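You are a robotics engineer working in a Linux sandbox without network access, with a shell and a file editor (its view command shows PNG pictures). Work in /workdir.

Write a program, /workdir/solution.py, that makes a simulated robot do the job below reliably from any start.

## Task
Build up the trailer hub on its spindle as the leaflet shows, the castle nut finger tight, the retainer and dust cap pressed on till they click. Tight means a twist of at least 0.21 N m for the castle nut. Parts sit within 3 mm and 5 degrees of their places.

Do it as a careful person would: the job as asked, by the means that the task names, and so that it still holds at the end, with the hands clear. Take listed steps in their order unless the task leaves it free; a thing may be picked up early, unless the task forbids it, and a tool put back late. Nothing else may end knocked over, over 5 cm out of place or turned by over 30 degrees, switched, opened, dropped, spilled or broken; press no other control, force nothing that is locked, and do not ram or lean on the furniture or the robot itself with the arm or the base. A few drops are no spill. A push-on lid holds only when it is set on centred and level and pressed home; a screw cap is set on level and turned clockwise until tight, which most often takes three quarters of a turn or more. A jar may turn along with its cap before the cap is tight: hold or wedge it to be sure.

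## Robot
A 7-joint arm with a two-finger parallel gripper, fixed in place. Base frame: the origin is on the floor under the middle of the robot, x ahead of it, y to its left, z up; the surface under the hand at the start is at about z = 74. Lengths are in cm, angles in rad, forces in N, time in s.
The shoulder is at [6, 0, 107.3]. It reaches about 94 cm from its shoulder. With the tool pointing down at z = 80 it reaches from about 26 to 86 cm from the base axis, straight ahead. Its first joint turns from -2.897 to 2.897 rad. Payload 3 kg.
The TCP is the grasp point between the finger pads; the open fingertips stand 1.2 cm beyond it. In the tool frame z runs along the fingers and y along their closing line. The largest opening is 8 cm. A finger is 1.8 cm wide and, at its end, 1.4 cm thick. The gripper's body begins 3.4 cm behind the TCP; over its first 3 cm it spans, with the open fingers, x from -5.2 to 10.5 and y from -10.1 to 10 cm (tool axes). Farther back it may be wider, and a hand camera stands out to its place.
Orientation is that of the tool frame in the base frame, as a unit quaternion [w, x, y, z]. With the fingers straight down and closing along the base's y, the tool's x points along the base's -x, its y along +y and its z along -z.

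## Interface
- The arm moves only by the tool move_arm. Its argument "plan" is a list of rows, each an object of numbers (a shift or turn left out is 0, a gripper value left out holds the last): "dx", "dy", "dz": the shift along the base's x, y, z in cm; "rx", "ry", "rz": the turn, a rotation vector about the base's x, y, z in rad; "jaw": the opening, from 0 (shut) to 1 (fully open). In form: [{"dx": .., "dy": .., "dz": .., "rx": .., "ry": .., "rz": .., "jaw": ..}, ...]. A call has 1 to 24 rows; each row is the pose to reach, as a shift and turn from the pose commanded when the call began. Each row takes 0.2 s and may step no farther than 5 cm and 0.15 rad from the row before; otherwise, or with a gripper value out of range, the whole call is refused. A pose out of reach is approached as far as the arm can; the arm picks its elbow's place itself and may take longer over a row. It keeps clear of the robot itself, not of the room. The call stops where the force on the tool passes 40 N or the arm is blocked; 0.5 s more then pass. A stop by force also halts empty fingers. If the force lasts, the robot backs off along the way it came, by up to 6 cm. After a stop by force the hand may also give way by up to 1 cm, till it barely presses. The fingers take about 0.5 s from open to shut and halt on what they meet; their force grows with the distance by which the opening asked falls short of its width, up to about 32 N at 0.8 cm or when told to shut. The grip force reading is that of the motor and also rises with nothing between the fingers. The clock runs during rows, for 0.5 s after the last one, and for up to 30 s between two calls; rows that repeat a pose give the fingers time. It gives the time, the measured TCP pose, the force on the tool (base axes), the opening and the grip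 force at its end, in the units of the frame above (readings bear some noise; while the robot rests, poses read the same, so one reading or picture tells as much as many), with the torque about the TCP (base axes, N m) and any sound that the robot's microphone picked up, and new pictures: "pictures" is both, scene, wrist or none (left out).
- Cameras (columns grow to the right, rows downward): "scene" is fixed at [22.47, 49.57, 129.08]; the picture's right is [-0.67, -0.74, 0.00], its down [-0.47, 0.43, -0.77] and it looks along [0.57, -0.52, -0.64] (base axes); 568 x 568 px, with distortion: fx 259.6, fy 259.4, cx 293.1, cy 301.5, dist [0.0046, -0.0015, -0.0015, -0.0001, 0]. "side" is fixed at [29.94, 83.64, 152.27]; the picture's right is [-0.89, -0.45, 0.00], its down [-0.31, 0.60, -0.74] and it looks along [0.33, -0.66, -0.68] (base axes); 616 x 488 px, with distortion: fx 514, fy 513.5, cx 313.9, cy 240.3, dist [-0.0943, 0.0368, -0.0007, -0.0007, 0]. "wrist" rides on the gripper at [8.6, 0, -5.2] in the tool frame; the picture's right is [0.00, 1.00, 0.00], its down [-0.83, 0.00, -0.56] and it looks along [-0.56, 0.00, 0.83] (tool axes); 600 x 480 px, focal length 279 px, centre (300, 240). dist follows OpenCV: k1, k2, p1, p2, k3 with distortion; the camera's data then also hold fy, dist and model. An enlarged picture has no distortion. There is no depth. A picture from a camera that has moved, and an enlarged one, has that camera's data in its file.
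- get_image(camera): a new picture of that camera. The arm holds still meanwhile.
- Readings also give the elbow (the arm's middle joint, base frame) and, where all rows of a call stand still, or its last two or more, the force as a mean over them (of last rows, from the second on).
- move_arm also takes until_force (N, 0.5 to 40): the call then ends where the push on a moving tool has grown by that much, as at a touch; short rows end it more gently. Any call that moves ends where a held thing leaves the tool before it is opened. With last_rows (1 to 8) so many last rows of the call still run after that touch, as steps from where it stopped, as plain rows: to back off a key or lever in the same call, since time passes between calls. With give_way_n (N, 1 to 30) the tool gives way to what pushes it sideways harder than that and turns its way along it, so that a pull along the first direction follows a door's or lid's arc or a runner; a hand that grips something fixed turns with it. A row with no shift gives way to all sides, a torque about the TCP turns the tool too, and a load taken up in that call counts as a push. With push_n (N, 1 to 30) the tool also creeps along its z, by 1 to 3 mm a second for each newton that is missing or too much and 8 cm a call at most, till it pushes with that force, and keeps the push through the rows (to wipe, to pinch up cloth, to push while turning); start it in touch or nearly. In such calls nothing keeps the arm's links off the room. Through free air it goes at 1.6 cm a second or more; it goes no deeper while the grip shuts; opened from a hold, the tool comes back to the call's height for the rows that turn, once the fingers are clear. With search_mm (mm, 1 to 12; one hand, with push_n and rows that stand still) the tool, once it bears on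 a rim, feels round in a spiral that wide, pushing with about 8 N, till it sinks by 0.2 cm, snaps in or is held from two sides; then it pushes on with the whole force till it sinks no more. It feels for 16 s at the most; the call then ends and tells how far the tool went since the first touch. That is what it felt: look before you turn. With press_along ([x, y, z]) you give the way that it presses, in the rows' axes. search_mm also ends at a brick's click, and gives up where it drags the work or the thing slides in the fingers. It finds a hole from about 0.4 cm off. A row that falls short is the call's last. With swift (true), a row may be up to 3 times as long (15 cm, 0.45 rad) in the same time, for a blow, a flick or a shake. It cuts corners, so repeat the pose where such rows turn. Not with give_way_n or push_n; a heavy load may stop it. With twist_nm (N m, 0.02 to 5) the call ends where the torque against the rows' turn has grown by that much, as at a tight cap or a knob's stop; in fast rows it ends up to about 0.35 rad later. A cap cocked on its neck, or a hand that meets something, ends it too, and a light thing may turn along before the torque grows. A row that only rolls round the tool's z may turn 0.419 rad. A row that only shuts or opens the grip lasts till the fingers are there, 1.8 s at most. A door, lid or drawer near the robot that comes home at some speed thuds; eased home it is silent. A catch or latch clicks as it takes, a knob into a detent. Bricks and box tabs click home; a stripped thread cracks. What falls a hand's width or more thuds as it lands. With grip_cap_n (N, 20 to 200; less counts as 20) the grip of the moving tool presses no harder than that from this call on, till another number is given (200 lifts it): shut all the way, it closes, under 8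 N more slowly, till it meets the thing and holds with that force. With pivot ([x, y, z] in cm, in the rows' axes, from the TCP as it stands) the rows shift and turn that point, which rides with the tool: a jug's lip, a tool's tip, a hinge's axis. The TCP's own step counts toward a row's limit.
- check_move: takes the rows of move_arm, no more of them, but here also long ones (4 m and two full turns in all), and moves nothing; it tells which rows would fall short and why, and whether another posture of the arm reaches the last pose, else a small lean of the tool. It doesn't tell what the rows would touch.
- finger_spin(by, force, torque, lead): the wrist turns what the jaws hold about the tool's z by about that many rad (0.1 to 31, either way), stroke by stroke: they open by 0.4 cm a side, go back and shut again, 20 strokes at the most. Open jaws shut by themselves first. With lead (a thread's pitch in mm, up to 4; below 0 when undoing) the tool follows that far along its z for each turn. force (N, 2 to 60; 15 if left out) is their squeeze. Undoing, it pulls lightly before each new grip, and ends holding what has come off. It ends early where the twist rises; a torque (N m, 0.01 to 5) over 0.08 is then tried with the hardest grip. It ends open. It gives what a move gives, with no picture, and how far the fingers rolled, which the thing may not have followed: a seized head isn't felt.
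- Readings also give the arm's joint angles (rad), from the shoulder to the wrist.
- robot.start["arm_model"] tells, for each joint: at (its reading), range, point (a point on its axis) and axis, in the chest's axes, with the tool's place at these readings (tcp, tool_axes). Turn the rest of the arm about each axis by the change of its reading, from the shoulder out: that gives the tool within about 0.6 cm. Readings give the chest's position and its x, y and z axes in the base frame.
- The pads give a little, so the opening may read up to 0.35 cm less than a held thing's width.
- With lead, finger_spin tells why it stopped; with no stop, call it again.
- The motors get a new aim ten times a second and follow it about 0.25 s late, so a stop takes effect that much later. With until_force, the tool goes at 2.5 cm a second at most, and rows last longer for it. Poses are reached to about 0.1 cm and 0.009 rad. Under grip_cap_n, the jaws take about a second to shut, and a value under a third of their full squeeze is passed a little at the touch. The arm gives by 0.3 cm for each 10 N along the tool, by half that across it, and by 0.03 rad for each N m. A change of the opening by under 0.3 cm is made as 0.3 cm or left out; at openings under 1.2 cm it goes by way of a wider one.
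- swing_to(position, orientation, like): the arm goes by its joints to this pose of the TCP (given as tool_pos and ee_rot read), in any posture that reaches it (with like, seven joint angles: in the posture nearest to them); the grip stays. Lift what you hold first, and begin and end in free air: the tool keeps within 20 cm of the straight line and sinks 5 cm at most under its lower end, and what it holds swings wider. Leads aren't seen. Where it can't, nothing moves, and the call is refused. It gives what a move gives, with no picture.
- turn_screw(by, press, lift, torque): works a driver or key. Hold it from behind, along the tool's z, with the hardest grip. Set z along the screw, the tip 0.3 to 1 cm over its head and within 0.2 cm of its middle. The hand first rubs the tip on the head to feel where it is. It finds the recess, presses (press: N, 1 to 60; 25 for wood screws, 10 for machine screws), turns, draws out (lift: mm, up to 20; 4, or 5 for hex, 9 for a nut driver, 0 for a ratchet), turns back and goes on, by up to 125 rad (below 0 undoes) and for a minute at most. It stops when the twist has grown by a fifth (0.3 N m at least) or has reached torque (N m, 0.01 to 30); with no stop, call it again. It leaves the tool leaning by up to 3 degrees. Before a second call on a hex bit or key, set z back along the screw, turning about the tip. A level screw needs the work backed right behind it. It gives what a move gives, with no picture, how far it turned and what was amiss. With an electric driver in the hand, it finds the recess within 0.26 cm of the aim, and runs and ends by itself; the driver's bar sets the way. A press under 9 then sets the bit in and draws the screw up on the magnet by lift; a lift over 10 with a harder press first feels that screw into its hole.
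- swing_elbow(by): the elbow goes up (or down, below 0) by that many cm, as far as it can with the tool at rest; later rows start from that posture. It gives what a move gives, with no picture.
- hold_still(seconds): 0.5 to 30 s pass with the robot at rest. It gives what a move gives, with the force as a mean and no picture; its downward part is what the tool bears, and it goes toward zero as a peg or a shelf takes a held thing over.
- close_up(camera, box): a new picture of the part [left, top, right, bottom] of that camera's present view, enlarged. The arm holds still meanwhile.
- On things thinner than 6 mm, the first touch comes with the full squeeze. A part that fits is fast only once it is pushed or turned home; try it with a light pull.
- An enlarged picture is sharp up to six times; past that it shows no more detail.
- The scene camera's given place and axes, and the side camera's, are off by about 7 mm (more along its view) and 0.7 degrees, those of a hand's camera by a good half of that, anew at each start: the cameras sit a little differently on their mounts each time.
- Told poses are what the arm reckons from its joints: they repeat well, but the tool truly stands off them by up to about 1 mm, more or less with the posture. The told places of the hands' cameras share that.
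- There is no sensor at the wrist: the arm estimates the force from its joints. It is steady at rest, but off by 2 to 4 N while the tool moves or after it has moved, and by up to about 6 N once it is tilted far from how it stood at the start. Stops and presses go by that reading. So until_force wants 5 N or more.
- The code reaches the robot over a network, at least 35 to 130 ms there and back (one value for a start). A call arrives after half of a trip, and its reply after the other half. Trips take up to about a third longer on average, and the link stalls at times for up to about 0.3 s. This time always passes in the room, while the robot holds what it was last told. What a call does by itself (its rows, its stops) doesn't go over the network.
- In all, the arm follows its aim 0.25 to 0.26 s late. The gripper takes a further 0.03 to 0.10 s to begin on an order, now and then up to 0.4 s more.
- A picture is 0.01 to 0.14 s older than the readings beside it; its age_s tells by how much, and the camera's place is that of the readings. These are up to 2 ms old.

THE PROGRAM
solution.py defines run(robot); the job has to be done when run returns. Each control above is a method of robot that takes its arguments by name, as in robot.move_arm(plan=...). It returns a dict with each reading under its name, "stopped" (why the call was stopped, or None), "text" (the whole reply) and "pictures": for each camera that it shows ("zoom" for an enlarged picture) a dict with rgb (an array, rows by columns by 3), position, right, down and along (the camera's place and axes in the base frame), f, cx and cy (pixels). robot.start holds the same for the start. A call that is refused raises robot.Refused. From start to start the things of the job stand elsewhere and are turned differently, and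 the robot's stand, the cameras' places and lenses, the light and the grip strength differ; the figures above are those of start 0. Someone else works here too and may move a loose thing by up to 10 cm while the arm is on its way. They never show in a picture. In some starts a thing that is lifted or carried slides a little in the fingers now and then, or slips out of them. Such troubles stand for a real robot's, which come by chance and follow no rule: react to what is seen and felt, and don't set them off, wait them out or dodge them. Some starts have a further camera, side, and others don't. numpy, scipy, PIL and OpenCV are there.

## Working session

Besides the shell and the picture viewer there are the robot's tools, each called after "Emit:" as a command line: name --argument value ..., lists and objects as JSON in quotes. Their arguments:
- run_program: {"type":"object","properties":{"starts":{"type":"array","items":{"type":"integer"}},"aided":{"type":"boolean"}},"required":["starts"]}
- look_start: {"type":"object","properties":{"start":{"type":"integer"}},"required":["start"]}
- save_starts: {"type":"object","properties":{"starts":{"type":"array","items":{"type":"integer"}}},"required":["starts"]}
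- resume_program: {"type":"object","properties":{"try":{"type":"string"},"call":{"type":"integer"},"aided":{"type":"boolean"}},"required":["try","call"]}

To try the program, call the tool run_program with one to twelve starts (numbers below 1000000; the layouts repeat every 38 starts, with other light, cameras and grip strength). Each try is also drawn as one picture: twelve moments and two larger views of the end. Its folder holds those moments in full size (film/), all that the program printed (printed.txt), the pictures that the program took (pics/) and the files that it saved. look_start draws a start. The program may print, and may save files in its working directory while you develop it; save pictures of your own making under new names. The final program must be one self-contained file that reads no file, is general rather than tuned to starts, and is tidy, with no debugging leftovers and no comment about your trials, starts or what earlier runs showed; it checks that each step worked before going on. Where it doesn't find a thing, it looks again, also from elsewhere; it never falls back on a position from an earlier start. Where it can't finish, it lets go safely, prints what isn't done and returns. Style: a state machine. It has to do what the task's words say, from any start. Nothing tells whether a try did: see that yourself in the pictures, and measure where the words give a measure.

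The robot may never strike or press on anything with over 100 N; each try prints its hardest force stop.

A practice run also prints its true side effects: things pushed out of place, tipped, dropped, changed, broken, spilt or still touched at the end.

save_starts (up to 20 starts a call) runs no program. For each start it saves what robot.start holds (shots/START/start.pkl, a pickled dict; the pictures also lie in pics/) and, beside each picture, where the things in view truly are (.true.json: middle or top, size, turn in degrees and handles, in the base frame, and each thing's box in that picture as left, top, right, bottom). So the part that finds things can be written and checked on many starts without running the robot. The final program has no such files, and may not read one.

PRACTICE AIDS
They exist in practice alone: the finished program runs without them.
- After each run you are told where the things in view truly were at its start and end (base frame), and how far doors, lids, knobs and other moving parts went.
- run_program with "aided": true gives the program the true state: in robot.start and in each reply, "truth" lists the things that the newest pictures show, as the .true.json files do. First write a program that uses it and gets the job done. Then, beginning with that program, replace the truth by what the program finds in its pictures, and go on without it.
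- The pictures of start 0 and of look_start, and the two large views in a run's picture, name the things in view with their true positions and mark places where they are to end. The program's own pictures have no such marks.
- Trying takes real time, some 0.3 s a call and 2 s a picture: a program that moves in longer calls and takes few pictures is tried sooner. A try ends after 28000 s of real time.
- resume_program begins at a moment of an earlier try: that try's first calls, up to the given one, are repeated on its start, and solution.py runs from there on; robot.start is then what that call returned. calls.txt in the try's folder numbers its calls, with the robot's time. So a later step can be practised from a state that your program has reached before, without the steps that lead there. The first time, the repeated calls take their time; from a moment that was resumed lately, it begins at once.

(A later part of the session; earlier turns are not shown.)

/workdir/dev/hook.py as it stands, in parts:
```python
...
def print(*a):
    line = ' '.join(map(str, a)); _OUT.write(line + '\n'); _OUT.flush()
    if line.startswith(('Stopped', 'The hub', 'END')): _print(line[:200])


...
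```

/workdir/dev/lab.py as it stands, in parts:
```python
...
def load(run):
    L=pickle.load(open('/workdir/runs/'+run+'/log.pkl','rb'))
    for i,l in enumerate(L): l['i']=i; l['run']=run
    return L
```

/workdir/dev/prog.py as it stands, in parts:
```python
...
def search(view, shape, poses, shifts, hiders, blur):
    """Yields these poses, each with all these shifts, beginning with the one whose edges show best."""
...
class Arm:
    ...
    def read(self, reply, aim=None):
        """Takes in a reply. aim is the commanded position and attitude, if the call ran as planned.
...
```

View /workdir/runs/125_start420/film.png

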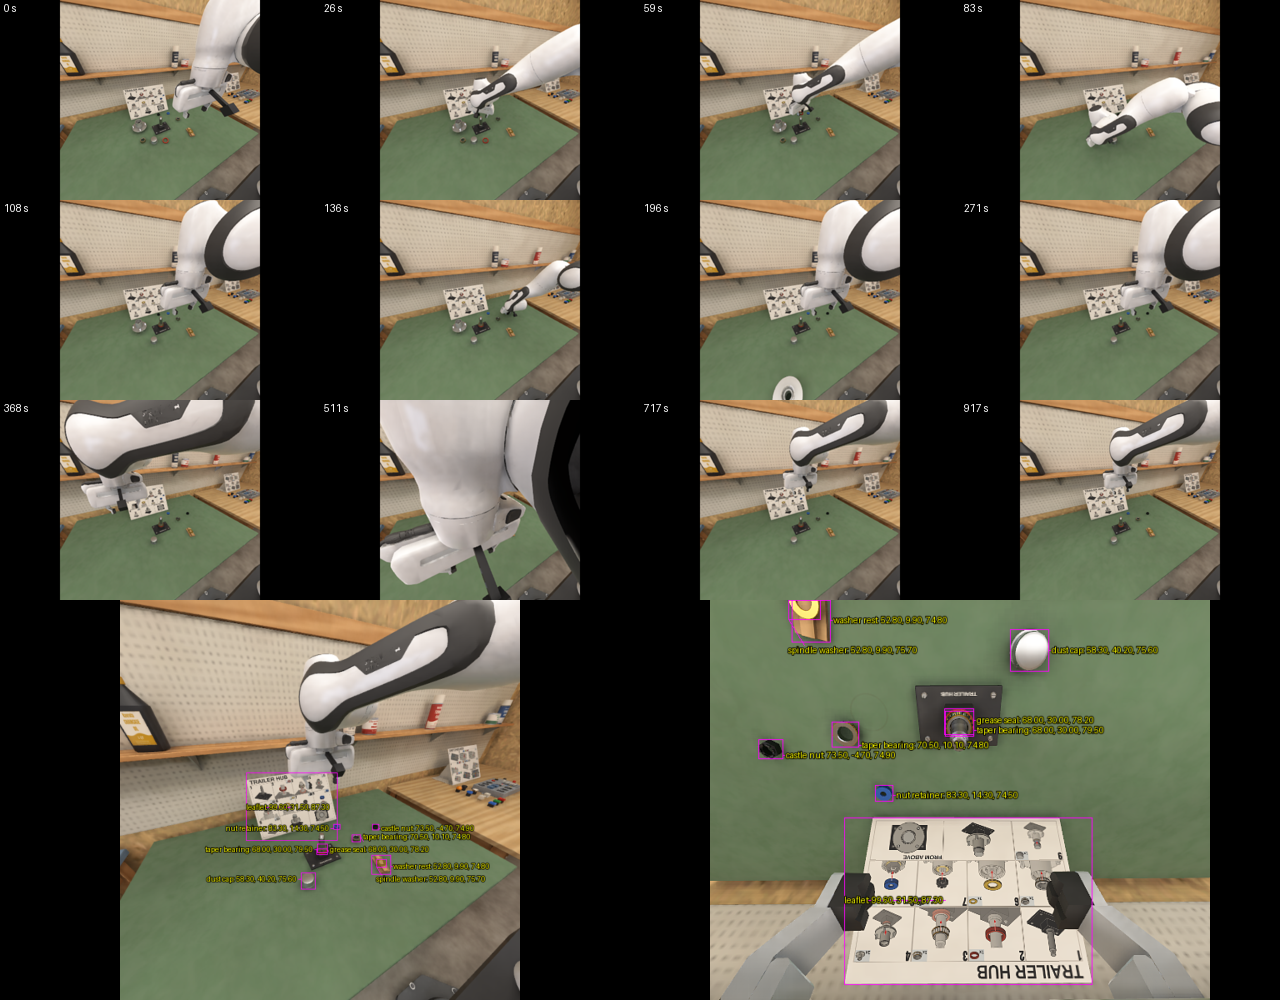

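```bash
cd /workdir; ls runs/125_start420 runs/125_start420/film; ls runs/125_start420/pics | wc -l; awk '{printf "%s:%s:%s ", $1,$2,substr($4,1,4)}' runs/125_start420/calls.txt | cut -c1-2600; echo; cat runs/125_start420/printed.txt
```

```text
runs/125_start420:
calls.txt
film
film.png
pics
printed.txt
solution.py

runs/125_start420/film:
00_0s.png
01_26s.png
02_59s.png
03_83s.png
04_108s.png
05_136s.png
06_196s.png
07_271s.png
08_368s.png
09_511s.png
10_717s.png
11_917s.png
202
1:0.1:get_ 2:0.1:get_ 3:0.4:clos 4:6.7:move 5:6.7:clos 6:10.2:move 7:10.2:clos 8:15.0:move 9:17.9:move 10:18.0:clos 11:20.7:move 12:20.8:clos 13:25.9:move 14:26.0:clos 15:29.0:move 16:29.0:clos 17:30.4:move 18:32.7:move 19:32.7:get_ 20:34.9:move 21:35.0:get_ 22:35.6:clos 23:35.9:clos 24:36.2:clos 25:37.0:clos 26:39.1:clos 27:39.5:clos 28:39.7:clos 29:40.2:clos 30:42.0:move 31:44.0:move 32:45.5:move 33:45.6:clos 34:48.8:move 35:48.9:clos 36:49.8:move 37:53.6:move 38:54.7:move 39:55.9:move 40:57.4:move 41:59.0:move 42:59.0:clos 43:61.2:move 44:65.7:move 45:66.7:move 46:67.6:move 47:68.6:move 48:69.9:move 49:71.0:move 50:71.1:clos 51:73.7:move 52:73.7:get_ 53:75.1:move 54:77.3:move 55:78.8:move 56:78.9:clos 57:82.0:move 58:82.1:clos 59:83.0:move 60:86.9:move 61:88.4:move 62:89.5:move 63:91.1:move 64:93.0:move 65:93.0:clos 66:95.4:move 67:100.0:move 68:100.7:move 69:101.7:move 70:102.4:move 71:103.8:move 72:104.9:move 73:104.9:clos 74:107.5:move 75:107.6:get_ 76:110.5:move 77:114.1:move 78:116.4:move 79:116.5:clos 80:119.8:move 81:119.8:clos 82:120.8:move 83:124.6:move 84:126.0:move 85:127.2:move 86:128.8:move 87:131.0:move 88:132.5:move 89:136.1:move 90:136.9:move 91:137.8:move 92:139.2:move 93:140.7:move 94:143.8:move 95:143.9:get_ 96:144.3:clos 97:147.3:move 98:149.7:move 99:151.0:move 100:151.1:clos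 101:155.7:move 102:155.7:clos 103:156.7:move 104:160.3:move 105:161.7:move 106:163.0:move 107:164.9:move 108:167.1:move 109:168.2:move 110:170.9:move 111:171.0:get_ 112:171.6:clos 113:173.7:clos 114:176.2:clos 115:178.5:clos 116:195.9:move 117:199.3:move 118:201.2:move 119:201.3:clos 120:218.3:move 121:221.6:move 122:227.2:move 123:228.7:move 124:229.8:move 125:232.8:move 126:232.8:get_ 127:233.4:clos 128:235.8:clos 129:237.7:clos 130:239.7:clos 131:256.1:clos 132:270.5:clos 133:289.1:move 134:289.1:get_ 135:289.6:clos 136:291.6:clos 137:293.5:clos 138:296.1:clos 139:312.1:clos 140:328.1:clos 141:343.9:move 142:343.9:get_ 143:344.3:clos 144:346.2:clos 145:348.4:clos 146:350.7:clos 147:368.2:clos 148:383.6:clos 149:403.6:move 150:403.7:get_ 151:404.1:clos 152:405.8:clos 153:407.5:clos 154:409.2:clos 155:439.3:clos 156:458.9:clos 157:475.7:move 158:475.7:get_ 159:476.2:clos 160:478.1:clos 161:479.9:clos 162:481.8:clos 163:497.9:clos 164:511.5:clos 165:530.9:move 166:531.0:get_ 167:531.5:clos 168:533.8:clos 169:535.4:clos 170:537.2:clos 171:551.3:clos 172:565.6:clos 173:582.5:move 174:582.5:clos 175:583.7:clos 176:616.6:move 177:616.7:clos 178:618.0:clos 179:652.8:move 180:652.8:clos 181:654.1:clos 182:686.4:move 183:686.5:clos 184:716.5:clos 185:746.5:clos 186:

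Stopped: the wheel hub wasn't found. Not fitted: wheel hub, outer bearing, spindle washer, castle nut, nut retainer, dust cap.
```

```bash
cd /workdir; ls runs/125_start420/pics | sed -n 60,100p | tr '\n' ' '; python - <<'E'
import glob,json,cv2,numpy as np
fs=sorted(glob.glob('runs/125_start420/pics/*.png'))
print(len(fs))
for f in fs[22:48]:
    j=json.load(open(f[:-4]+'.json')); print(f.split('/')[-1], np.round(j['position'],1), np.round(j['along'],2), round(j['f']))
E
```

```text
079_zoom.png 089_zoom.json 089_zoom.png 092_wrist.json 092_wrist.png 097_zoom.json 097_zoom.png 099_zoom.json 099_zoom.png 117_wrist.json 117_wrist.png 118_zoom.json 118_zoom.png 122_zoom.json 122_zoom.png 125_zoom.json 125_zoom.png 135_wrist.json 135_wrist.png 136_zoom.json 136_zoom.png 137_zoom.json 137_zoom.png 139_zoom.json 139_zoom.png 140_zoom.json 140_zoom.png 145_zoom.json 145_zoom.png 154_wrist.json 154_wrist.png 155_zoom.json 155_zoom.png 156_zoom.json 156_zoom.png 157_zoom.json 157_zoom.png 158_zoom.json 158_zoom.png 159_zoom.json 159_zoom.png 101
040_zoom.png [47.8 27.4 87.6] [ 0.47  0.31 -0.83] 837
042_zoom.png [47.9 27.4 82. ] [ 0.47  0.31 -0.83] 837
051_zoom.png [60.2 26.3 97.2] [ 0.51  0.24 -0.82] 837
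061_zoom.png [60.2 26.3 99.3] [ 0.5   0.25 -0.83] 1674
063_wrist.png [ 35.4  30.  115.2] [ 0.56  0.   -0.83] 279
068_zoom.png [54.6 43.8 87.2] [ 0.51  0.24 -0.83] 837
070_zoom.png [54.7 44.  81.6] [ 0.51  0.24 -0.83] 837
079_zoom.png [60.2 26.3 97.2] [ 0.51  0.25 -0.83] 837
089_zoom.png [60.2 26.3 99.2] [ 0.51  0.25 -0.83] 1674
092_wrist.png [ 35.4  30.  115.1] [ 0.56 -0.   -0.83] 279
097_zoom.png [76.2 23.2 85.9] [ 0.72  0.12 -0.68] 837
099_zoom.png [76.3 23.2 80.4] [ 0.72  0.12 -0.68] 930
117_wrist.png [ 35.3  29.9 115.1] [ 0.56  0.   -0.83] 279
118_zoom.png [ 35.3  29.9 115.1] [ 0.56  0.   -0.83] 1674
122_zoom.png [68.9 40.6 89.3] [ 0.61  0.51 -0.6 ] 399
125_zoom.png [68.9 40.6 83.8] [ 0.61  0.51 -0.6 ] 380
135_wrist.png [ 35.3  30.  115. ] [ 0.57 -0.   -0.82] 279
136_zoom.png [ 35.3  30.  115.1] [ 0.57 -0.   -0.82] 698
137_zoom.png [ 35.3  30.  115.1] [ 0.57 -0.   -0.82] 1674
139_zoom.png [ 35.3  30.  115.1] [ 0.57 -0.   -0.82] 1674
140_zoom.png [ 35.3  30.  115.1] [ 0.57 -0.   -0.82] 698
145_zoom.png [18.3 56.  95.1] [ 0.54 -0.14 -0.83] 761
154_wrist.png [ 35.4  30.  115.2] [ 0.56 -0.   -0.83] 279
155_zoom.png [ 35.4  30.  115.2] [ 0.56 -0.   -0.83] 1674
156_zoom.png [ 35.4  30.  115.2] [ 0.56 -0.   -0.83] 1674
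157_zoom.png [ 35.4  30.  115.2] [ 0.56 -0.   -0.83] 1674
```

View /workdir/runs/125_start421/film.png

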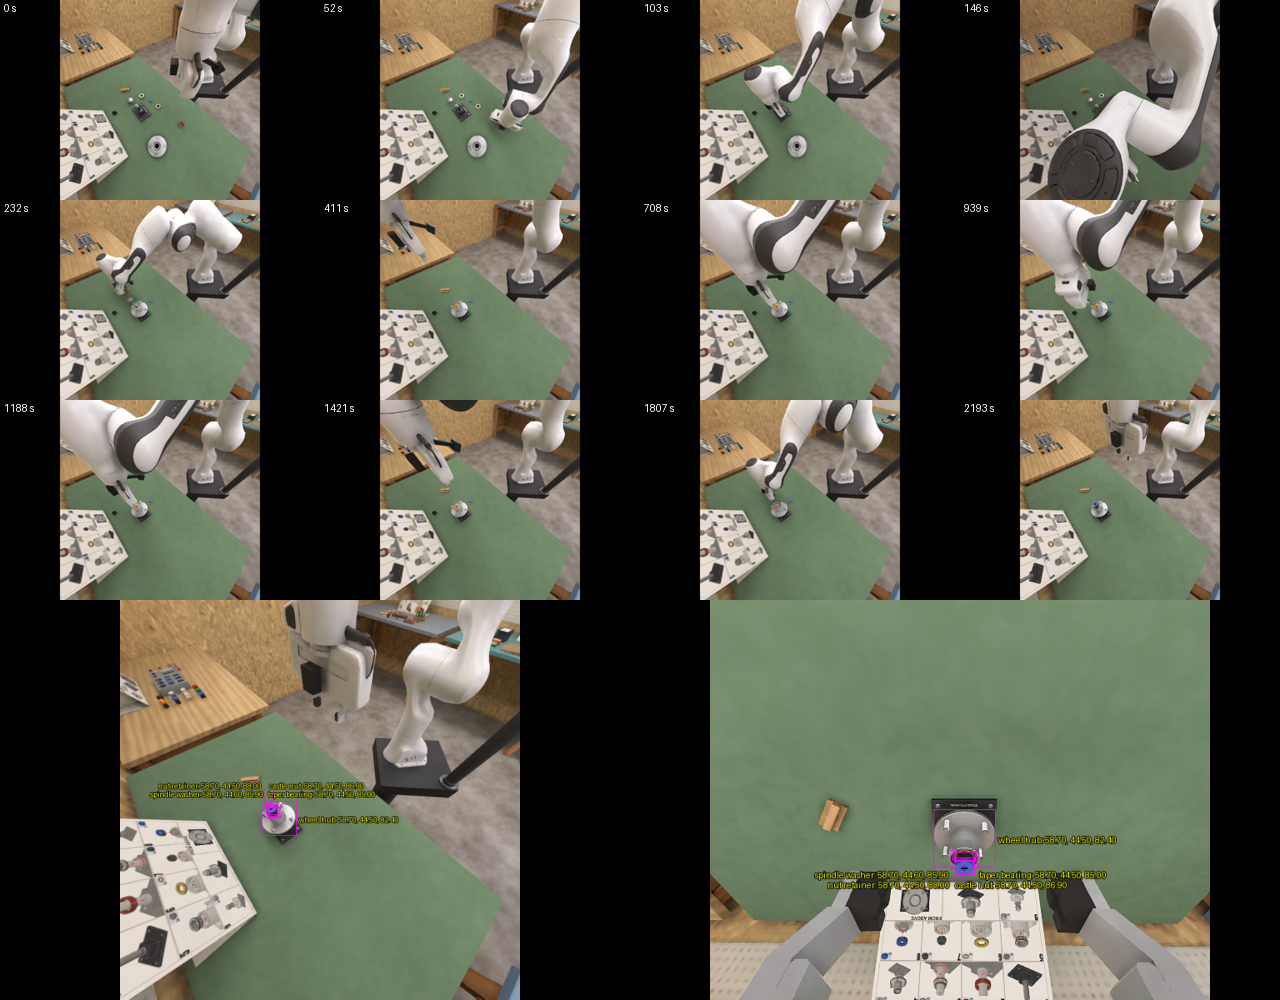

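```bash
cd /workdir; python - <<'E'
import glob,json,cv2,numpy as np
def tile(fs,out):
    ims=[]
    for f in fs:
        im=cv2.resize(cv2.imread(f),(400,320)); cv2.putText(im,f.split('/')[1][-3:]+' '+f.split('/')[-1][:8],(5,20),0,0.6,(0,255,255),2); ims.append(im)
    while len(ims)%4: ims.append(ims[0]*0)
    cv2.imwrite(out,np.vstack([np.hstack(ims[i:i+4]) for i in range(0,len(ims),4)]))
a='runs/125_start420/pics/'
fs=[a+n+'.png' for n in ('125_zoom','135_wrist','145_zoom','154_wrist')]
b=sorted(glob.glob('runs/125_start421/pics/*.png'))
for f in b[28:62]:
    j=json.load(open(f[:-4]+'.json')); print(f.split('/')[-1][:-4], np.round(j['position']).astype(int), end=' | ')
tile(fs,'/tmp/a.png')
E
echo; awk '$2>215 && $2<300 {printf "%s:%s:%s ", $1,$2,substr($4,1,4)}' runs/125_start421/calls.txt
python - <<'E'
import glob,re,collections
ev=[]
for d in sorted(glob.glob('/workdir/runs/1[012]*')+glob.glob('/workdir/runs/09*')):
    try: T=open(d+'/dev.txt').read().splitlines()
    except OSError: continue
    st=None
    for l in T:
        m=re.match(r'\[(\w+)\] t=(\S+) (\w+) ?(.*?) p \[([^\]]*)\]',l)
        if m: st=(int(m.group(1)),m.group(3),m.group(4),[float(v) for v in m.group(5).split()])
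        elif 'move_arm' in l and 'left the tool' in l and st:
            n=int(l.split()[0]); p=[float(v) for v in re.search(r'p \[([^\]]*)\]',l).group(1).split(',')]
            ev.append((d.split('/')[-1],st[1],st[2][:12],n-st[0],re.search(r'row (\d+)',l).group(1),round(p[2]-74,1),round(((p[0]-st[3][0])**2+(p[1]-st[3][1])**2)**.5,1)))
print(len(ev))
print(collections.Counter((e[1],e[3]) for e in ev))
for e in ev[-60:]: print(*e)
E
```

```text
071_zoom [39 32 82] | 079_zoom [52 39 97] | 089_zoom [52 39 99] | 092_wrist [ 36  21 115] | 097_zoom [37 61 92] | 100_zoom [37 61 87] | 110_wrist [ 36  21 115] | 111_zoom [ 36  21 115] | 117_zoom [37 61 92] | 119_zoom [37 61 87] | 127_zoom [ 52  39 101] | 138_zoom [52 39 99] | 141_wrist [ 36  21 115] | 145_zoom [59 21 88] | 147_zoom [59 21 82] | 155_zoom [52 39 97] | 163_zoom [52 39 99] | 166_wrist [ 36  21 115] | 170_zoom [70 22 89] | 172_zoom [71 22 83] | 180_zoom [52 39 97] | 188_zoom [52 39 99] | 190_wrist [ 36  21 115] | 194_zoom [72 26 87] | 197_zoom [72 26 81] | 209_wrist [ 36  21 115] | 210_zoom [ 36  21 115] | 211_zoom [ 36  21 115] | 212_zoom [ 36  21 115] | 213_zoom [ 36  21 115] | 214_zoom [ 36  21 115] | 215_zoom [ 36  21 115] | 218_wrist [ 51  37 115] | 219_zoom [ 51  37 115] | 
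136:217.7:move 137:217.8:get_ 138:219.1:move 139:221.8:move 140:223.3:move 141:223.4:clos 142:227.4:move 143:227.4:clos 144:228.5:move 145:232.3:move 146:233.8:move 147:234.9:move 148:236.5:move 149:238.9:move 150:239.0:clos 151:241.7:move 152:243.3:move 153:244.2:move 154:245.2:move 155:246.2:move 156:247.4:move 157:247.5:clos 158:250.1:move 159:250.2:get_ 160:251.9:move 161:254.5:move 162:256.1:move 163:256.1:clos 164:259.3:move 165:259.3:clos 166:260.3:move 167:263.9:move 168:265.4:move 169:266.6:move 170:268.5:move 171:271.3:move 172:272.5:move 173:273.3:move 174:275.7:move 175:277.0:swin 176:277.1:get_ 177:277.4:clos 178:277.7:clos 179:277.9:clos 180:278.1:clos 181:282.8:clos 182:287.5:clos 183:290.5:move 184:290.6:get_ 185:290.9:clos 186:291.2:clos 187:291.8:clos 188:292.0:clos 189:297.3:clos 124
Counter({('carry', 1): 55, ('carry', 2): 19, ('set_down', 2): 16, ('set_down', 1): 15, ('grip', 6): 9, ('set_down', 3): 5, ('grip', 5): 2, ('grip', 7): 1, ('grip', 8): 1, ('put_on', 1): 1})
111_start231 carry outer bearin 1 5 18.2 0.0
111_start231 carry castle nut 1 5 18.1 0.0
111_start231 set_down castle nut 2 5 18.1 6.9
111_start231 grip dust cap 6 2 4.7 0.1
111_start232 carry castle nut 1 5 18.1 0.1
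113_start67 set_down inner bearin 2 6 18.0 6.5
113_start67 set_down outer bearin 2 12 18.1 18.2
113_start67 set_down castle nut 2 5 18.2 9.7
116_start105 carry castle nut 1 3 11.8 0.0
116_start105 carry castle nut 1 5 18.1 0.1
116_start105 carry castle nut 1 5 16.2 0.1
116_start105 carry castle nut 2 7 18.1 28.3
116_start105 carry castle nut 1 5 18.2 0.1
116_start143 grip grease seal 5 1 1.3 0.2
116_start143 set_down inner bearin 2 10 18.1 12.3
116_start143 set_down nut retainer 1 5 18.0 0.1
116_start143 set_down nut retainer 2 18 18.2 25.1
116_start143 carry outer bearin 1 5 18.1 0.1
116_start143 carry dust cap 1 4 14.6 0.1
117_start181 set_down inner bearin 2 18 18.1 22.9
117_start181 carry wheel hub 1 5 22.5 0.1
117_start219 grip outer bearin 6 3 3.7 0.0
117_start307 put_on inner bearin 1 4 15.3 0.1
117_start307 carry castle nut 1 4 13.5 0.1
117_start68 set_down castle nut 1 5 18.1 0.0
117_start69 set_down inner bearin 1 5 18.2 0.0
117_start69 set_down inner bearin 2 4 18.1 13.1
117_start69 carry dust cap 1 5 16.0 0.1
117_start71 set_down wheel hub 1 4 17.8 0.1
117_start71 carry dust cap 1 5 18.5 0.0
117_start73 carry castle nut 1 5 16.2 0.1
117_start73 carry nut retainer 1 5 18.1 0.0
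117_start74 carry wheel hub 2 4 22.5 16.8
117_start75 carry inner bearin 1 4 14.6 0.0
117_start75 carry inner bearin 1 5 18.1 0.1
117_start75 carry nut retainer 2 3 18.1 9.6
118_start245 set_down inner bearin 1 1 4.2 0.0
118_start246 carry inner bearin 2 7 18.1 28.1
118_start246 carry outer bearin 1 5 15.5 0.0
118_start246 carry outer bearin 2 5 18.1 17.3
118_start246 carry castle nut 1 5 18.1 0.1
118_start246 carry castle nut 1 4 12.5 0.0
118_start246 carry castle nut 1 1 4.4 0.0
118_start246 carry castle nut 1 3 10.4 0.1
118_start345 set_down castle nut 2 8 18.2 36.0
118_start345 set_down castle nut 2 14 18.1 8.8
122_start106 set_down castle nut 1 5 18.2 0.0
122_start106 set_down castle nut 1 2 18.2 0.0
122_start333 set_down castle nut 1 4 12.5 0.0
122_start333 carry outer bearin 1 1 4.5 0.0
122_start333 carry outer bearin 1 3 11.8 0.0
122_start333 carry castle nut 2 4 18.1 14.0
122_start333 carry nut retainer 1 5 16.9 0.1
122_start383 set_down castle nut 3 3 5.7 36.5
123_start106 carry nut retainer 1 4 14.7 0.1
124_start383 carry inner bearin 2 4 18.1 14.0
124_start383 carry inner bearin 1 4 14.7 0.0
124_start383 carry inner bearin 1 1 4.1 0.0
124_start403 carry inner bearin 2 6 18.1 16.5
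124_start404 carry inner bearin 2 3 18.1 11.1
```

View /tmp/a.png

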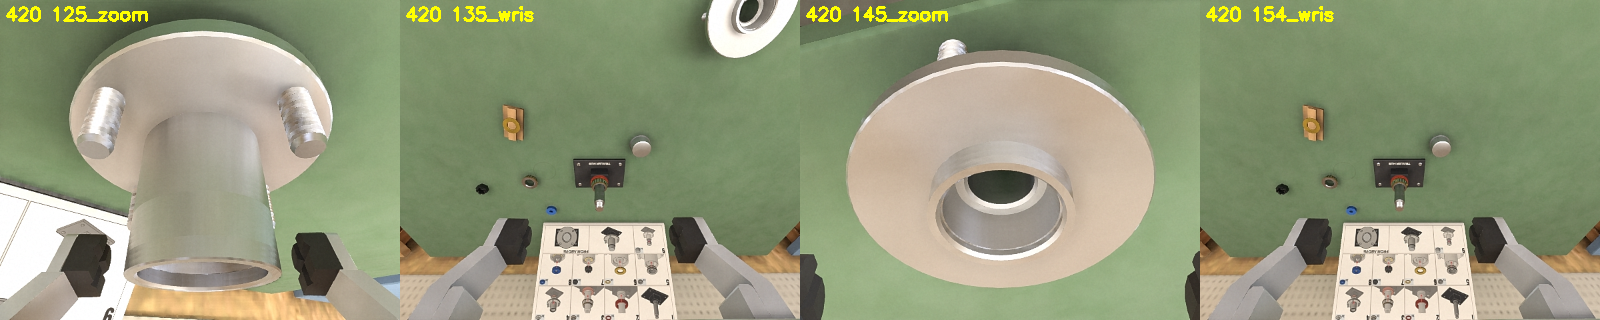

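```bash
cd /workdir; sed -n 52,181p src/c_plan.py; sed -n 244,285p src/c_plan.py
```

```text
WRIST_TWISTS = (-0.5, -0.25, 0.25, 0.5)
TWISTING_COST = 4.0                      # of swinging the arm into another posture for a grasp
TIPPING_COST = 12.0                      # of pushing a lying part upright instead of gripping it
NO_WAY = 999.0                           # the cost of a pose that the hand can't take


def on_rest(part, pose):
    return part.shape is WASHER and abs(pose.foot[2] - BENCH - REST_HEIGHT) < 0.4 and pose.tilt < 0.1


def rail_yaw(view, washer):
    """The direction in which the wooden rest under the washer is longest."""
    offsets = level_grid(5.0, 0.2)
    wood = view.sample(view.colours()["wood"], (washer.foot - REST_HEIGHT / 2 * UP + offsets)[None])[0]
    wood *= np.linalg.norm(offsets, axis=1) < 5.0
    if wood.sum() < 50:
        return 0.0
    spread = np.cov(offsets[:, :2].T, aweights=wood)
    return 0.5 * np.arctan2(2 * spread[0, 1], spread[0, 0] - spread[1, 1])


def box_points(x, y, z, spacing=1.6):
    sides = [np.linspace(low, high, int(np.ceil((high - low) / spacing)) + 1) for low, high in (x, y, z)]
    return np.array(list(product(*sides)))


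HAND_BODY = np.vstack([box_points((-3.2, 3.2), (-10.1, 10.1), (-3.4, -3.4)),
                       box_points((-5.2, -5.2), (-10.1, 10.1), (-4.2, -4.2)),
                       box_points((-5.2, 3.2), (-10.1, 10.1), (-11, -5.9), 2.9),
                       box_points((4.8, 8.0), (-3.5, 3.5), (-3.4, -3.4)),
                       box_points((9.8, 9.8), (-3.5, 3.5), (-4.9, -4.9)),
                       box_points((6, 11.5), (-3.5, 3.5), (-11, -6.8), 3.0)])


def finger_points(opening):
    inner = opening / 2
    finger = np.vstack([box_points((-0.9, 0.9), (inner, inner + 1.5), (-1.0, TIP), 2.2),
                        box_points((-1.0, 1.0), (inner, inner + 3.2), (-2.2, -2.2), 2.0)])
    return np.vstack([finger, finger * [1, -1, 1]])


def hand_depth(tilt):
    """How far the fingertips, or at a steep tilt the hand's body, reach under the TCP."""
    sine, cosine = np.abs(np.sin(tilt)), np.cos(tilt)
    body = np.where(tilt < 0, 5.15 * sine - 4.4 * cosine, 9.75 * sine - 5.05 * cosine)
    return np.maximum(TIP * cosine + 0.9 * sine, body)


def within_reach(positions, axes, twist=0.0):
    """For each pose of the tool, whether the arm's length, the elbow's swing and the wrist's roll and bend allow it.
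    With the fingers pointing far outward the wrist is straight, and the forearm may roll down on to the bench."""
    roll = wrap(np.arctan2(-axes[:, 0, 1], axes[:, 1, 1]) - bearing(positions) - ROLL_MIDDLE)
    wrist, hinge = wrist_of(positions, axes, twist)
    stretch = np.linalg.norm(wrist - SHOULDER, axis=1)
    forearm_slant = 0.21 + np.arccos(np.minimum((stretch + 476 / stretch) / 78.56, 1))    # off the line to the shoulder
    outward = np.arcsin((unit((positions - SHOULDER) * [1, 1, 0]) * axes[:, :, 2]).sum(1))
    return ((np.maximum(np.abs(roll), np.abs(roll + twist)) < ROLL_REACH) & (stretch < ARM_LENGTH - 0.2)
            & (np.abs((hinge * unit(wrist - SHOULDER)).sum(1)) < 0.9 * np.sin(forearm_slant))
            & (outward < np.minimum(0.013 * level_distance(positions, SHOULDER) - 0.14, 0.8)))


@dataclass
class Surroundings:
    columns: list                        # the things on the bench, as upright cylinders
    leaflet: Pose
    failed: list                         # poses of the tool that came to nothing

    def room(self, positions, axes, opening, twist=0.0):
        """For each pose of the tool, the least distance of hand and forearm from the things on the bench."""
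        fingers = finger_points(opening)
        tool_points = np.vstack([fingers, HAND_BODY, np.outer([-13, -18, -23], UP)])
        wrist, left = wrist_of(positions, axes, twist)
        back = unit(SHOULDER - wrist)
        forearm = [wrist + along * back + side * left for along in (0, 5, 10, 15, 20) for side in (-0.5, 3, 6, 9)]
        points = np.concatenate([positions[:, None] + np.einsum("nij,kj->nki", axes, tool_points),
                                 np.stack(forearm, 1)], 1).astype(np.float32)
        radii = np.r_[np.zeros(len(tool_points) - 3), np.full(3, 5.0), np.full(len(forearm), 5.3)]
        ahead, aside, above = np.moveaxis(self.leaflet.local(points), -1, 0)
        gaps = np.maximum(above * np.sin(LEAFLET_SLOPE) - ahead * np.cos(LEAFLET_SLOPE),
                          np.abs(aside) - LEAFLET_REACH - 0.5)
        gaps[:, len(fingers):] = np.minimum(gaps, above + 1.0)[:, len(fingers):]
        for x, y, radius, top in self.columns:
            out, over = np.hypot(points[..., 0] - x, points[..., 1] - y) - radius, points[..., 2] - top
            gap = np.where((out > 0) & (over > 0), np.hypot(out, over), np.maximum(out, over))
            if radius < 1.3:             # no point lies far inside the thin spindle, and yet it stops the hand
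                gap = np.minimum(gap, 4 * gap)
            gaps = np.minimum(gaps, gap)
        return (gaps - radii).min(1)

    def crowding(self, spots, radius):
        """For each spot on the bench, how much room the hand would lack round a thing of that radius."""
        gaps = [level_distance(spots, np.array([x, y, 0])) - size - (11 if top > BENCH + 4 else 5)
                for x, y, size, top in self.columns]
        gaps.append(-self.leaflet.local(spots)[:, 0] - 12)
        return np.maximum(radius - np.min(gaps, axis=0), 0)

    def cost(self, positions, axes, opening, twist=0.0):
        """For each pose of the tool, what speaks against it: little room, or an earlier failure like it."""
        room = self.room(positions, axes, opening, twist)
        cost = 2 * np.maximum(2 - room, 0) + 12 * np.maximum(0.7 - room, 0) + NO_WAY * (room < -2.5)
        for pose in self.failed:
            unlike = ((positions - pose.foot) ** 2).sum(1) / 16 + 4 * ((axes - pose.axes) ** 2).sum((1, 2))
            cost = cost + 6 * np.exp(-unlike)
        return cost


@dataclass
class Grasp:
    axes: np.ndarray
    shift: np.ndarray                    # of the TCP from the part's middle
    cost: float
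    direct: bool = False                 # the part can go straight on to the spindle in this grasp
    twist: float = 0.0                   # of the wrist, to keep the forearm off the spindle
    stroke: tuple = ()                   # or it isn't gripped at all, but tipped up along these further shifts

    def tool_pose(self, part, place):
        return Pose(place.middle(part.shape) + self.shift, self.axes)


def closing_directions(part, pose):
    """A yaw of the tool that suits the part, and the period after which another does (0: all do)."""
    if np.sin(pose.tilt) > 0.1:
        return np.arctan2(pose.axis[1], pose.axis[0]), np.pi
    if on_rest(part, pose):
        return pose.yaw, np.pi
    if part.shape.period:
        return pose.yaw + np.pi / 2, part.shape.period
    return bearing(pose.foot), 0.0



def plan_toppling(pose, surroundings):
    """The stroke that presses down the flange of a hub that stands upside down, till it lies on its side.
    It needs room ahead, to be tipped on to its foot from there."""
    end, options = pose.place(HUB.height * UP), []
    for yaw in np.arange(24) * np.pi / 12:
        ahead = heading(yaw)
        arc = swung(pose.place(1.2 * UP) + 5.0 * ahead, end + 2.85 * ahead, ahead, np.linspace(0, 0.75, 12))
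        path = np.vstack([arc[0] + UP, arc, arc[-1] + np.outer(np.arange(0.6, 6, 0.6), ahead)]) + 0.9 * ahead + TIP * UP
        grasp = plan_stroke(path, yaw + np.pi, [0], pose.middle(HUB), surroundings)
        way = end + np.outer([5, 10, 16], ahead)
        out_of_reach = max(abs(level_distance(way[-1], SHOULDER) - 56) - 8, 0)
        grasp.cost += surroundings.crowding(way, HUB.radius).mean() + out_of_reach
        options.append(grasp)
    return min(options, key=lambda grasp: grasp.cost)


def plan_set_down(part, held, start, chart, surroundings):
    """The tool's pose that stands the held part as upright as it can on a free spot within easy reach, or None."""
    shape = part.shape
    tilt = max(RELEASE_TILTS, key=lambda tilt: (tool_axes(0, tilt) @ held.axis)[2])
    standing = Pose(tool_axes(0, tilt) @ held.foot, tool_axes(0, tilt) @ held.axes)
    height = max(shape.depth(standing.tilt) - standing.middle(shape)[2], hand_depth(tilt))
    grid, radius = chart.grid[::10, ::10], level_distance(chart.grid[::10, ::10], SHOULDER)
    near, far = (48, 56) if tilt < -0.6 else (42, 72)
    green, green_around = (chart.share("green", 0, 0, shape.radius + margin)[::10, ::10] for margin in (3, 10))
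    free = (green > 0.97) & chart.seen[::10, ::10] & (radius > near) & (radius < far)
    spots = grid[free] + height * UP
    if not len(spots):
        return None
    spot_costs = (0.05 * level_distance(spots, start.foot) + surroundings.crowding(spots, shape.radius)
                  + 15 * (1 - green_around[free]))
    chosen, rolls = np.array(list(product(np.argsort(spot_costs)[:40], range(-3, 7)))).T
    positions = spots[chosen]
    axes = np.array([tool_axes(bearing(spot) + roll * np.pi / 6, tilt) for spot, roll in zip(positions, rolls)])
    cost = (spot_costs[chosen] + (0.1 + abs(tilt)) * np.abs(rolls) + NO_WAY * ~within_reach(positions, axes)
            + surroundings.cost(positions, axes, part.opening))
    return Pose(positions[cost.argmin()], axes[cost.argmin()]) if cost.min() < NO_WAY else None
```

```bash
cd /workdir; sed -n 456,502p src/a_vision.py; cat dev/t_plan38.py; grep -h -A3 "set_down" runs/124*/dev.txt runs/118*/dev.txt | grep "set_down\|survey" | cut -c1-110 | head -24
```

```text
LEAFLET_SLOPE = np.radians(28)           # it leans back by so much


def leaflet_outline(margin):
    """Points that far outside the leaflet's foot and the lower part of its sides."""
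    up, side = turn(LEAFLET_SLOPE * ACROSS) @ UP, (LEAFLET_REACH + margin) * ACROSS
    ends = [(-side - margin * up, side - margin * up, 24), (side, 9 * up + side, 10), (-side, 9 * up - side, 10)]
    return np.vstack([line(*stretch)[0] for stretch in ends])


class BenchMap:
    """A wide picture laid out on a level grid at the bench's height."""

    def __init__(self, view):
        origin, axes = view.camera()
        middle, side = origin + axes[:, 2] * (BENCH - origin[2]) / axes[2, 2], span(55.0, CELL)
        self.grid = np.stack(np.broadcast_arrays(middle[0] + side[:, None], middle[1] + side, BENCH), -1)
        pixels = view.project(self.grid)
        self.seen = view.holds(pixels) & (pixels[..., 1] < FINGER_ROW)
        self.view, self.colours = view, view.colours()

    def share(self, material, z, inner, outer):
        """For each cell, the share of that material in a band round it."""
        radius = np.hypot(*np.meshgrid(span(outer, CELL), span(outer, CELL)))
        band = ((radius >= inner) & (radius <= outer)).astype(np.float32)
        return cv2.filter2D(self.view.sample(self.colours[material], self.grid + z * UP), -1, band / band.sum())

    def places(self, look, room=np.inf, count=3):
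        """The places that resemble the look most, as (score, foot). room is each cell's distance from fixed things."""
        score = np.prod([ramp(self.share(*band[:4]), *band[4:]) for band in LOOKS[look]], axis=0)
        score = cv2.GaussianBlur(score * (self.seen & (room > LOOKS[look][0][3] / 2)), (0, 0), 1.5)
        found = []
        while len(found) < count and score.max() > 0.15:
            foot = self.grid.reshape(-1, 3)[score.argmax()]
            found.append((score.max(), foot))
            score[level_distance(self.grid, foot) < LOOKS[look][-1][3]] = 0
        return found

    def leaflet(self, spindle):
        """The pose behind the spindle in which the leaflet's outline has the bench's green outside, and none inside."""
        green, fits = cv2.GaussianBlur(self.colours["green"], (0, 0), 2.0), []
        feet = spindle.place(22 * ALONG + lattice((ALONG, 12, 0.4), (ACROSS, 20, 0.4)))
        for axes in (turn(yaw * UP) for yaw in spindle.yaw + span(0.3, 0.025)):
            outside, inside = (self.view.sample(green, feet[:, None] + leaflet_outline(margin) @ axes.T).mean(1)
                               for margin in (0.8, -0.8))
            fits.append(Pose(feet[(outside - inside).argmax()], axes, (outside - inside).max()))
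        return best_of(fits)
import sys; sys.path.insert(0,'/workdir/dev')
from t_rand import *
import t_rand
LAY=pickle.load(open('/workdir/dev/lay38.pkl','rb'))
def lay(k):
    l=LAY[k]; return Pose(*l['spindle']),Pose(*l['leaflet']),{PARTS[i]:Pose(*p) for i,p in l['places'].items()}
t_rand.layout=lay
if __name__=='__main__':
    with Pool(2) as pool:
        for s,w,o in pool.map(play,[k for k in sorted(LAY) if k>=int(sys.argv[1])]): print(s,round(w,1),' '.join(o))
[89] t=228.3 set_down inner bearing p [52.37 40.99 77.32] op 4.31 held [-0.13 -0.    1.02] [ 0.19  0.   -0.98]
[96] t=239.7 survey inner bearing p [37.71 41.16 78.38] op 6.7
[244] t=462.4 set_down dust cap p [70.13 35.2  78.29] op 4.62 held [ 0.52 -0.    2.36] [-0.22  0.   -0.98]
[251] t=475.4 survey dust cap p [62.03 20.57 79.14] op 7.01
[266] t=498.1 set_down castle nut p [79.83 46.47 77.77] op 3.07 held [0.27 0.   1.98] [-0.55 -0.   -0.84]
[273] t=511.3 survey castle nut p [44.32 57.26 78.55] op 5.21
[72] t=129.8 set_down inner bearing p [67.76 51.81 77.25] op 4.27 held [0.7  0.   1.28] [-0.12 -0.   -0.99]
[79] t=143.4 survey inner bearing p [53.35 52.08 78.26] op 6.68
[241] t=543.8 set_down dust cap p [91.92  4.72 78.26] op 4.62 held [1.14 0.   2.1 ] [-0.48 -0.   -0.88]
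[248] t=556.3 survey dust cap p [56.96  7.17 78.88] op 7.03
[89] t=137.8 set_down castle nut p [54.04 22.5  77.71] op 2.82 held [ 0.03 -0.    1.8 ] [ 0.  0. -1.]
[96] t=150.1 survey castle nut p [42.73 27.44 78.71] op 5.19
[98] t=150.0 set_down dust cap p [75.78 28.52 78.28] op 4.68 held [-0.56 -0.    2.33] [ 0.22  0.   -0.98]
[105] t=162.1 survey dust cap p [51.15 30.15 79.21] op 6.97
[106] t=168.0 set_down nut retainer p [78.51 14.88 77.26] op 3.15 held [ 0.04 -0.    1.36] [-0.  0. -1.]
[113] t=180.6 survey nut retainer p [ 68.44 -15.14  78.26] op 5.64
[128] t=205.5 set_down dust cap p [71.88 22.46 78.42] op 4.65 held [-0.55  0.    2.36] [ 0.22 -0.   -0.98]
[135] t=218.5 survey dust cap p [53.7  37.85 79.32] op 7.05
[91] t=145.3 set_down inner bearing p [72.99 46.06 77.3 ] op 4.28 held [-0.66  0.    1.21] [ 0.12 -0.   -0.99]
[99] t=162.1 survey inner bearing p [44.63 27.08 78.3 ] op 6.68
[251] t=520.2 set_down nut retainer p [85.31 13.07 77.23] op 3.17 held [ 0.13 -0.    1.34] [-0.12  0.   -0.99]
[258] t=533.6 survey nut retainer p [76.49  4.19 78.24] op 5.63
[99] t=154.8 set_down nut retainer p [62.24 54.96 77.21] op 3.16 held [-0.01  0.    1.34] [ 0. -0. -1.]
[106] t=169.6 survey nut retainer p [48.01 32.79 78.26] op 5.57
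```

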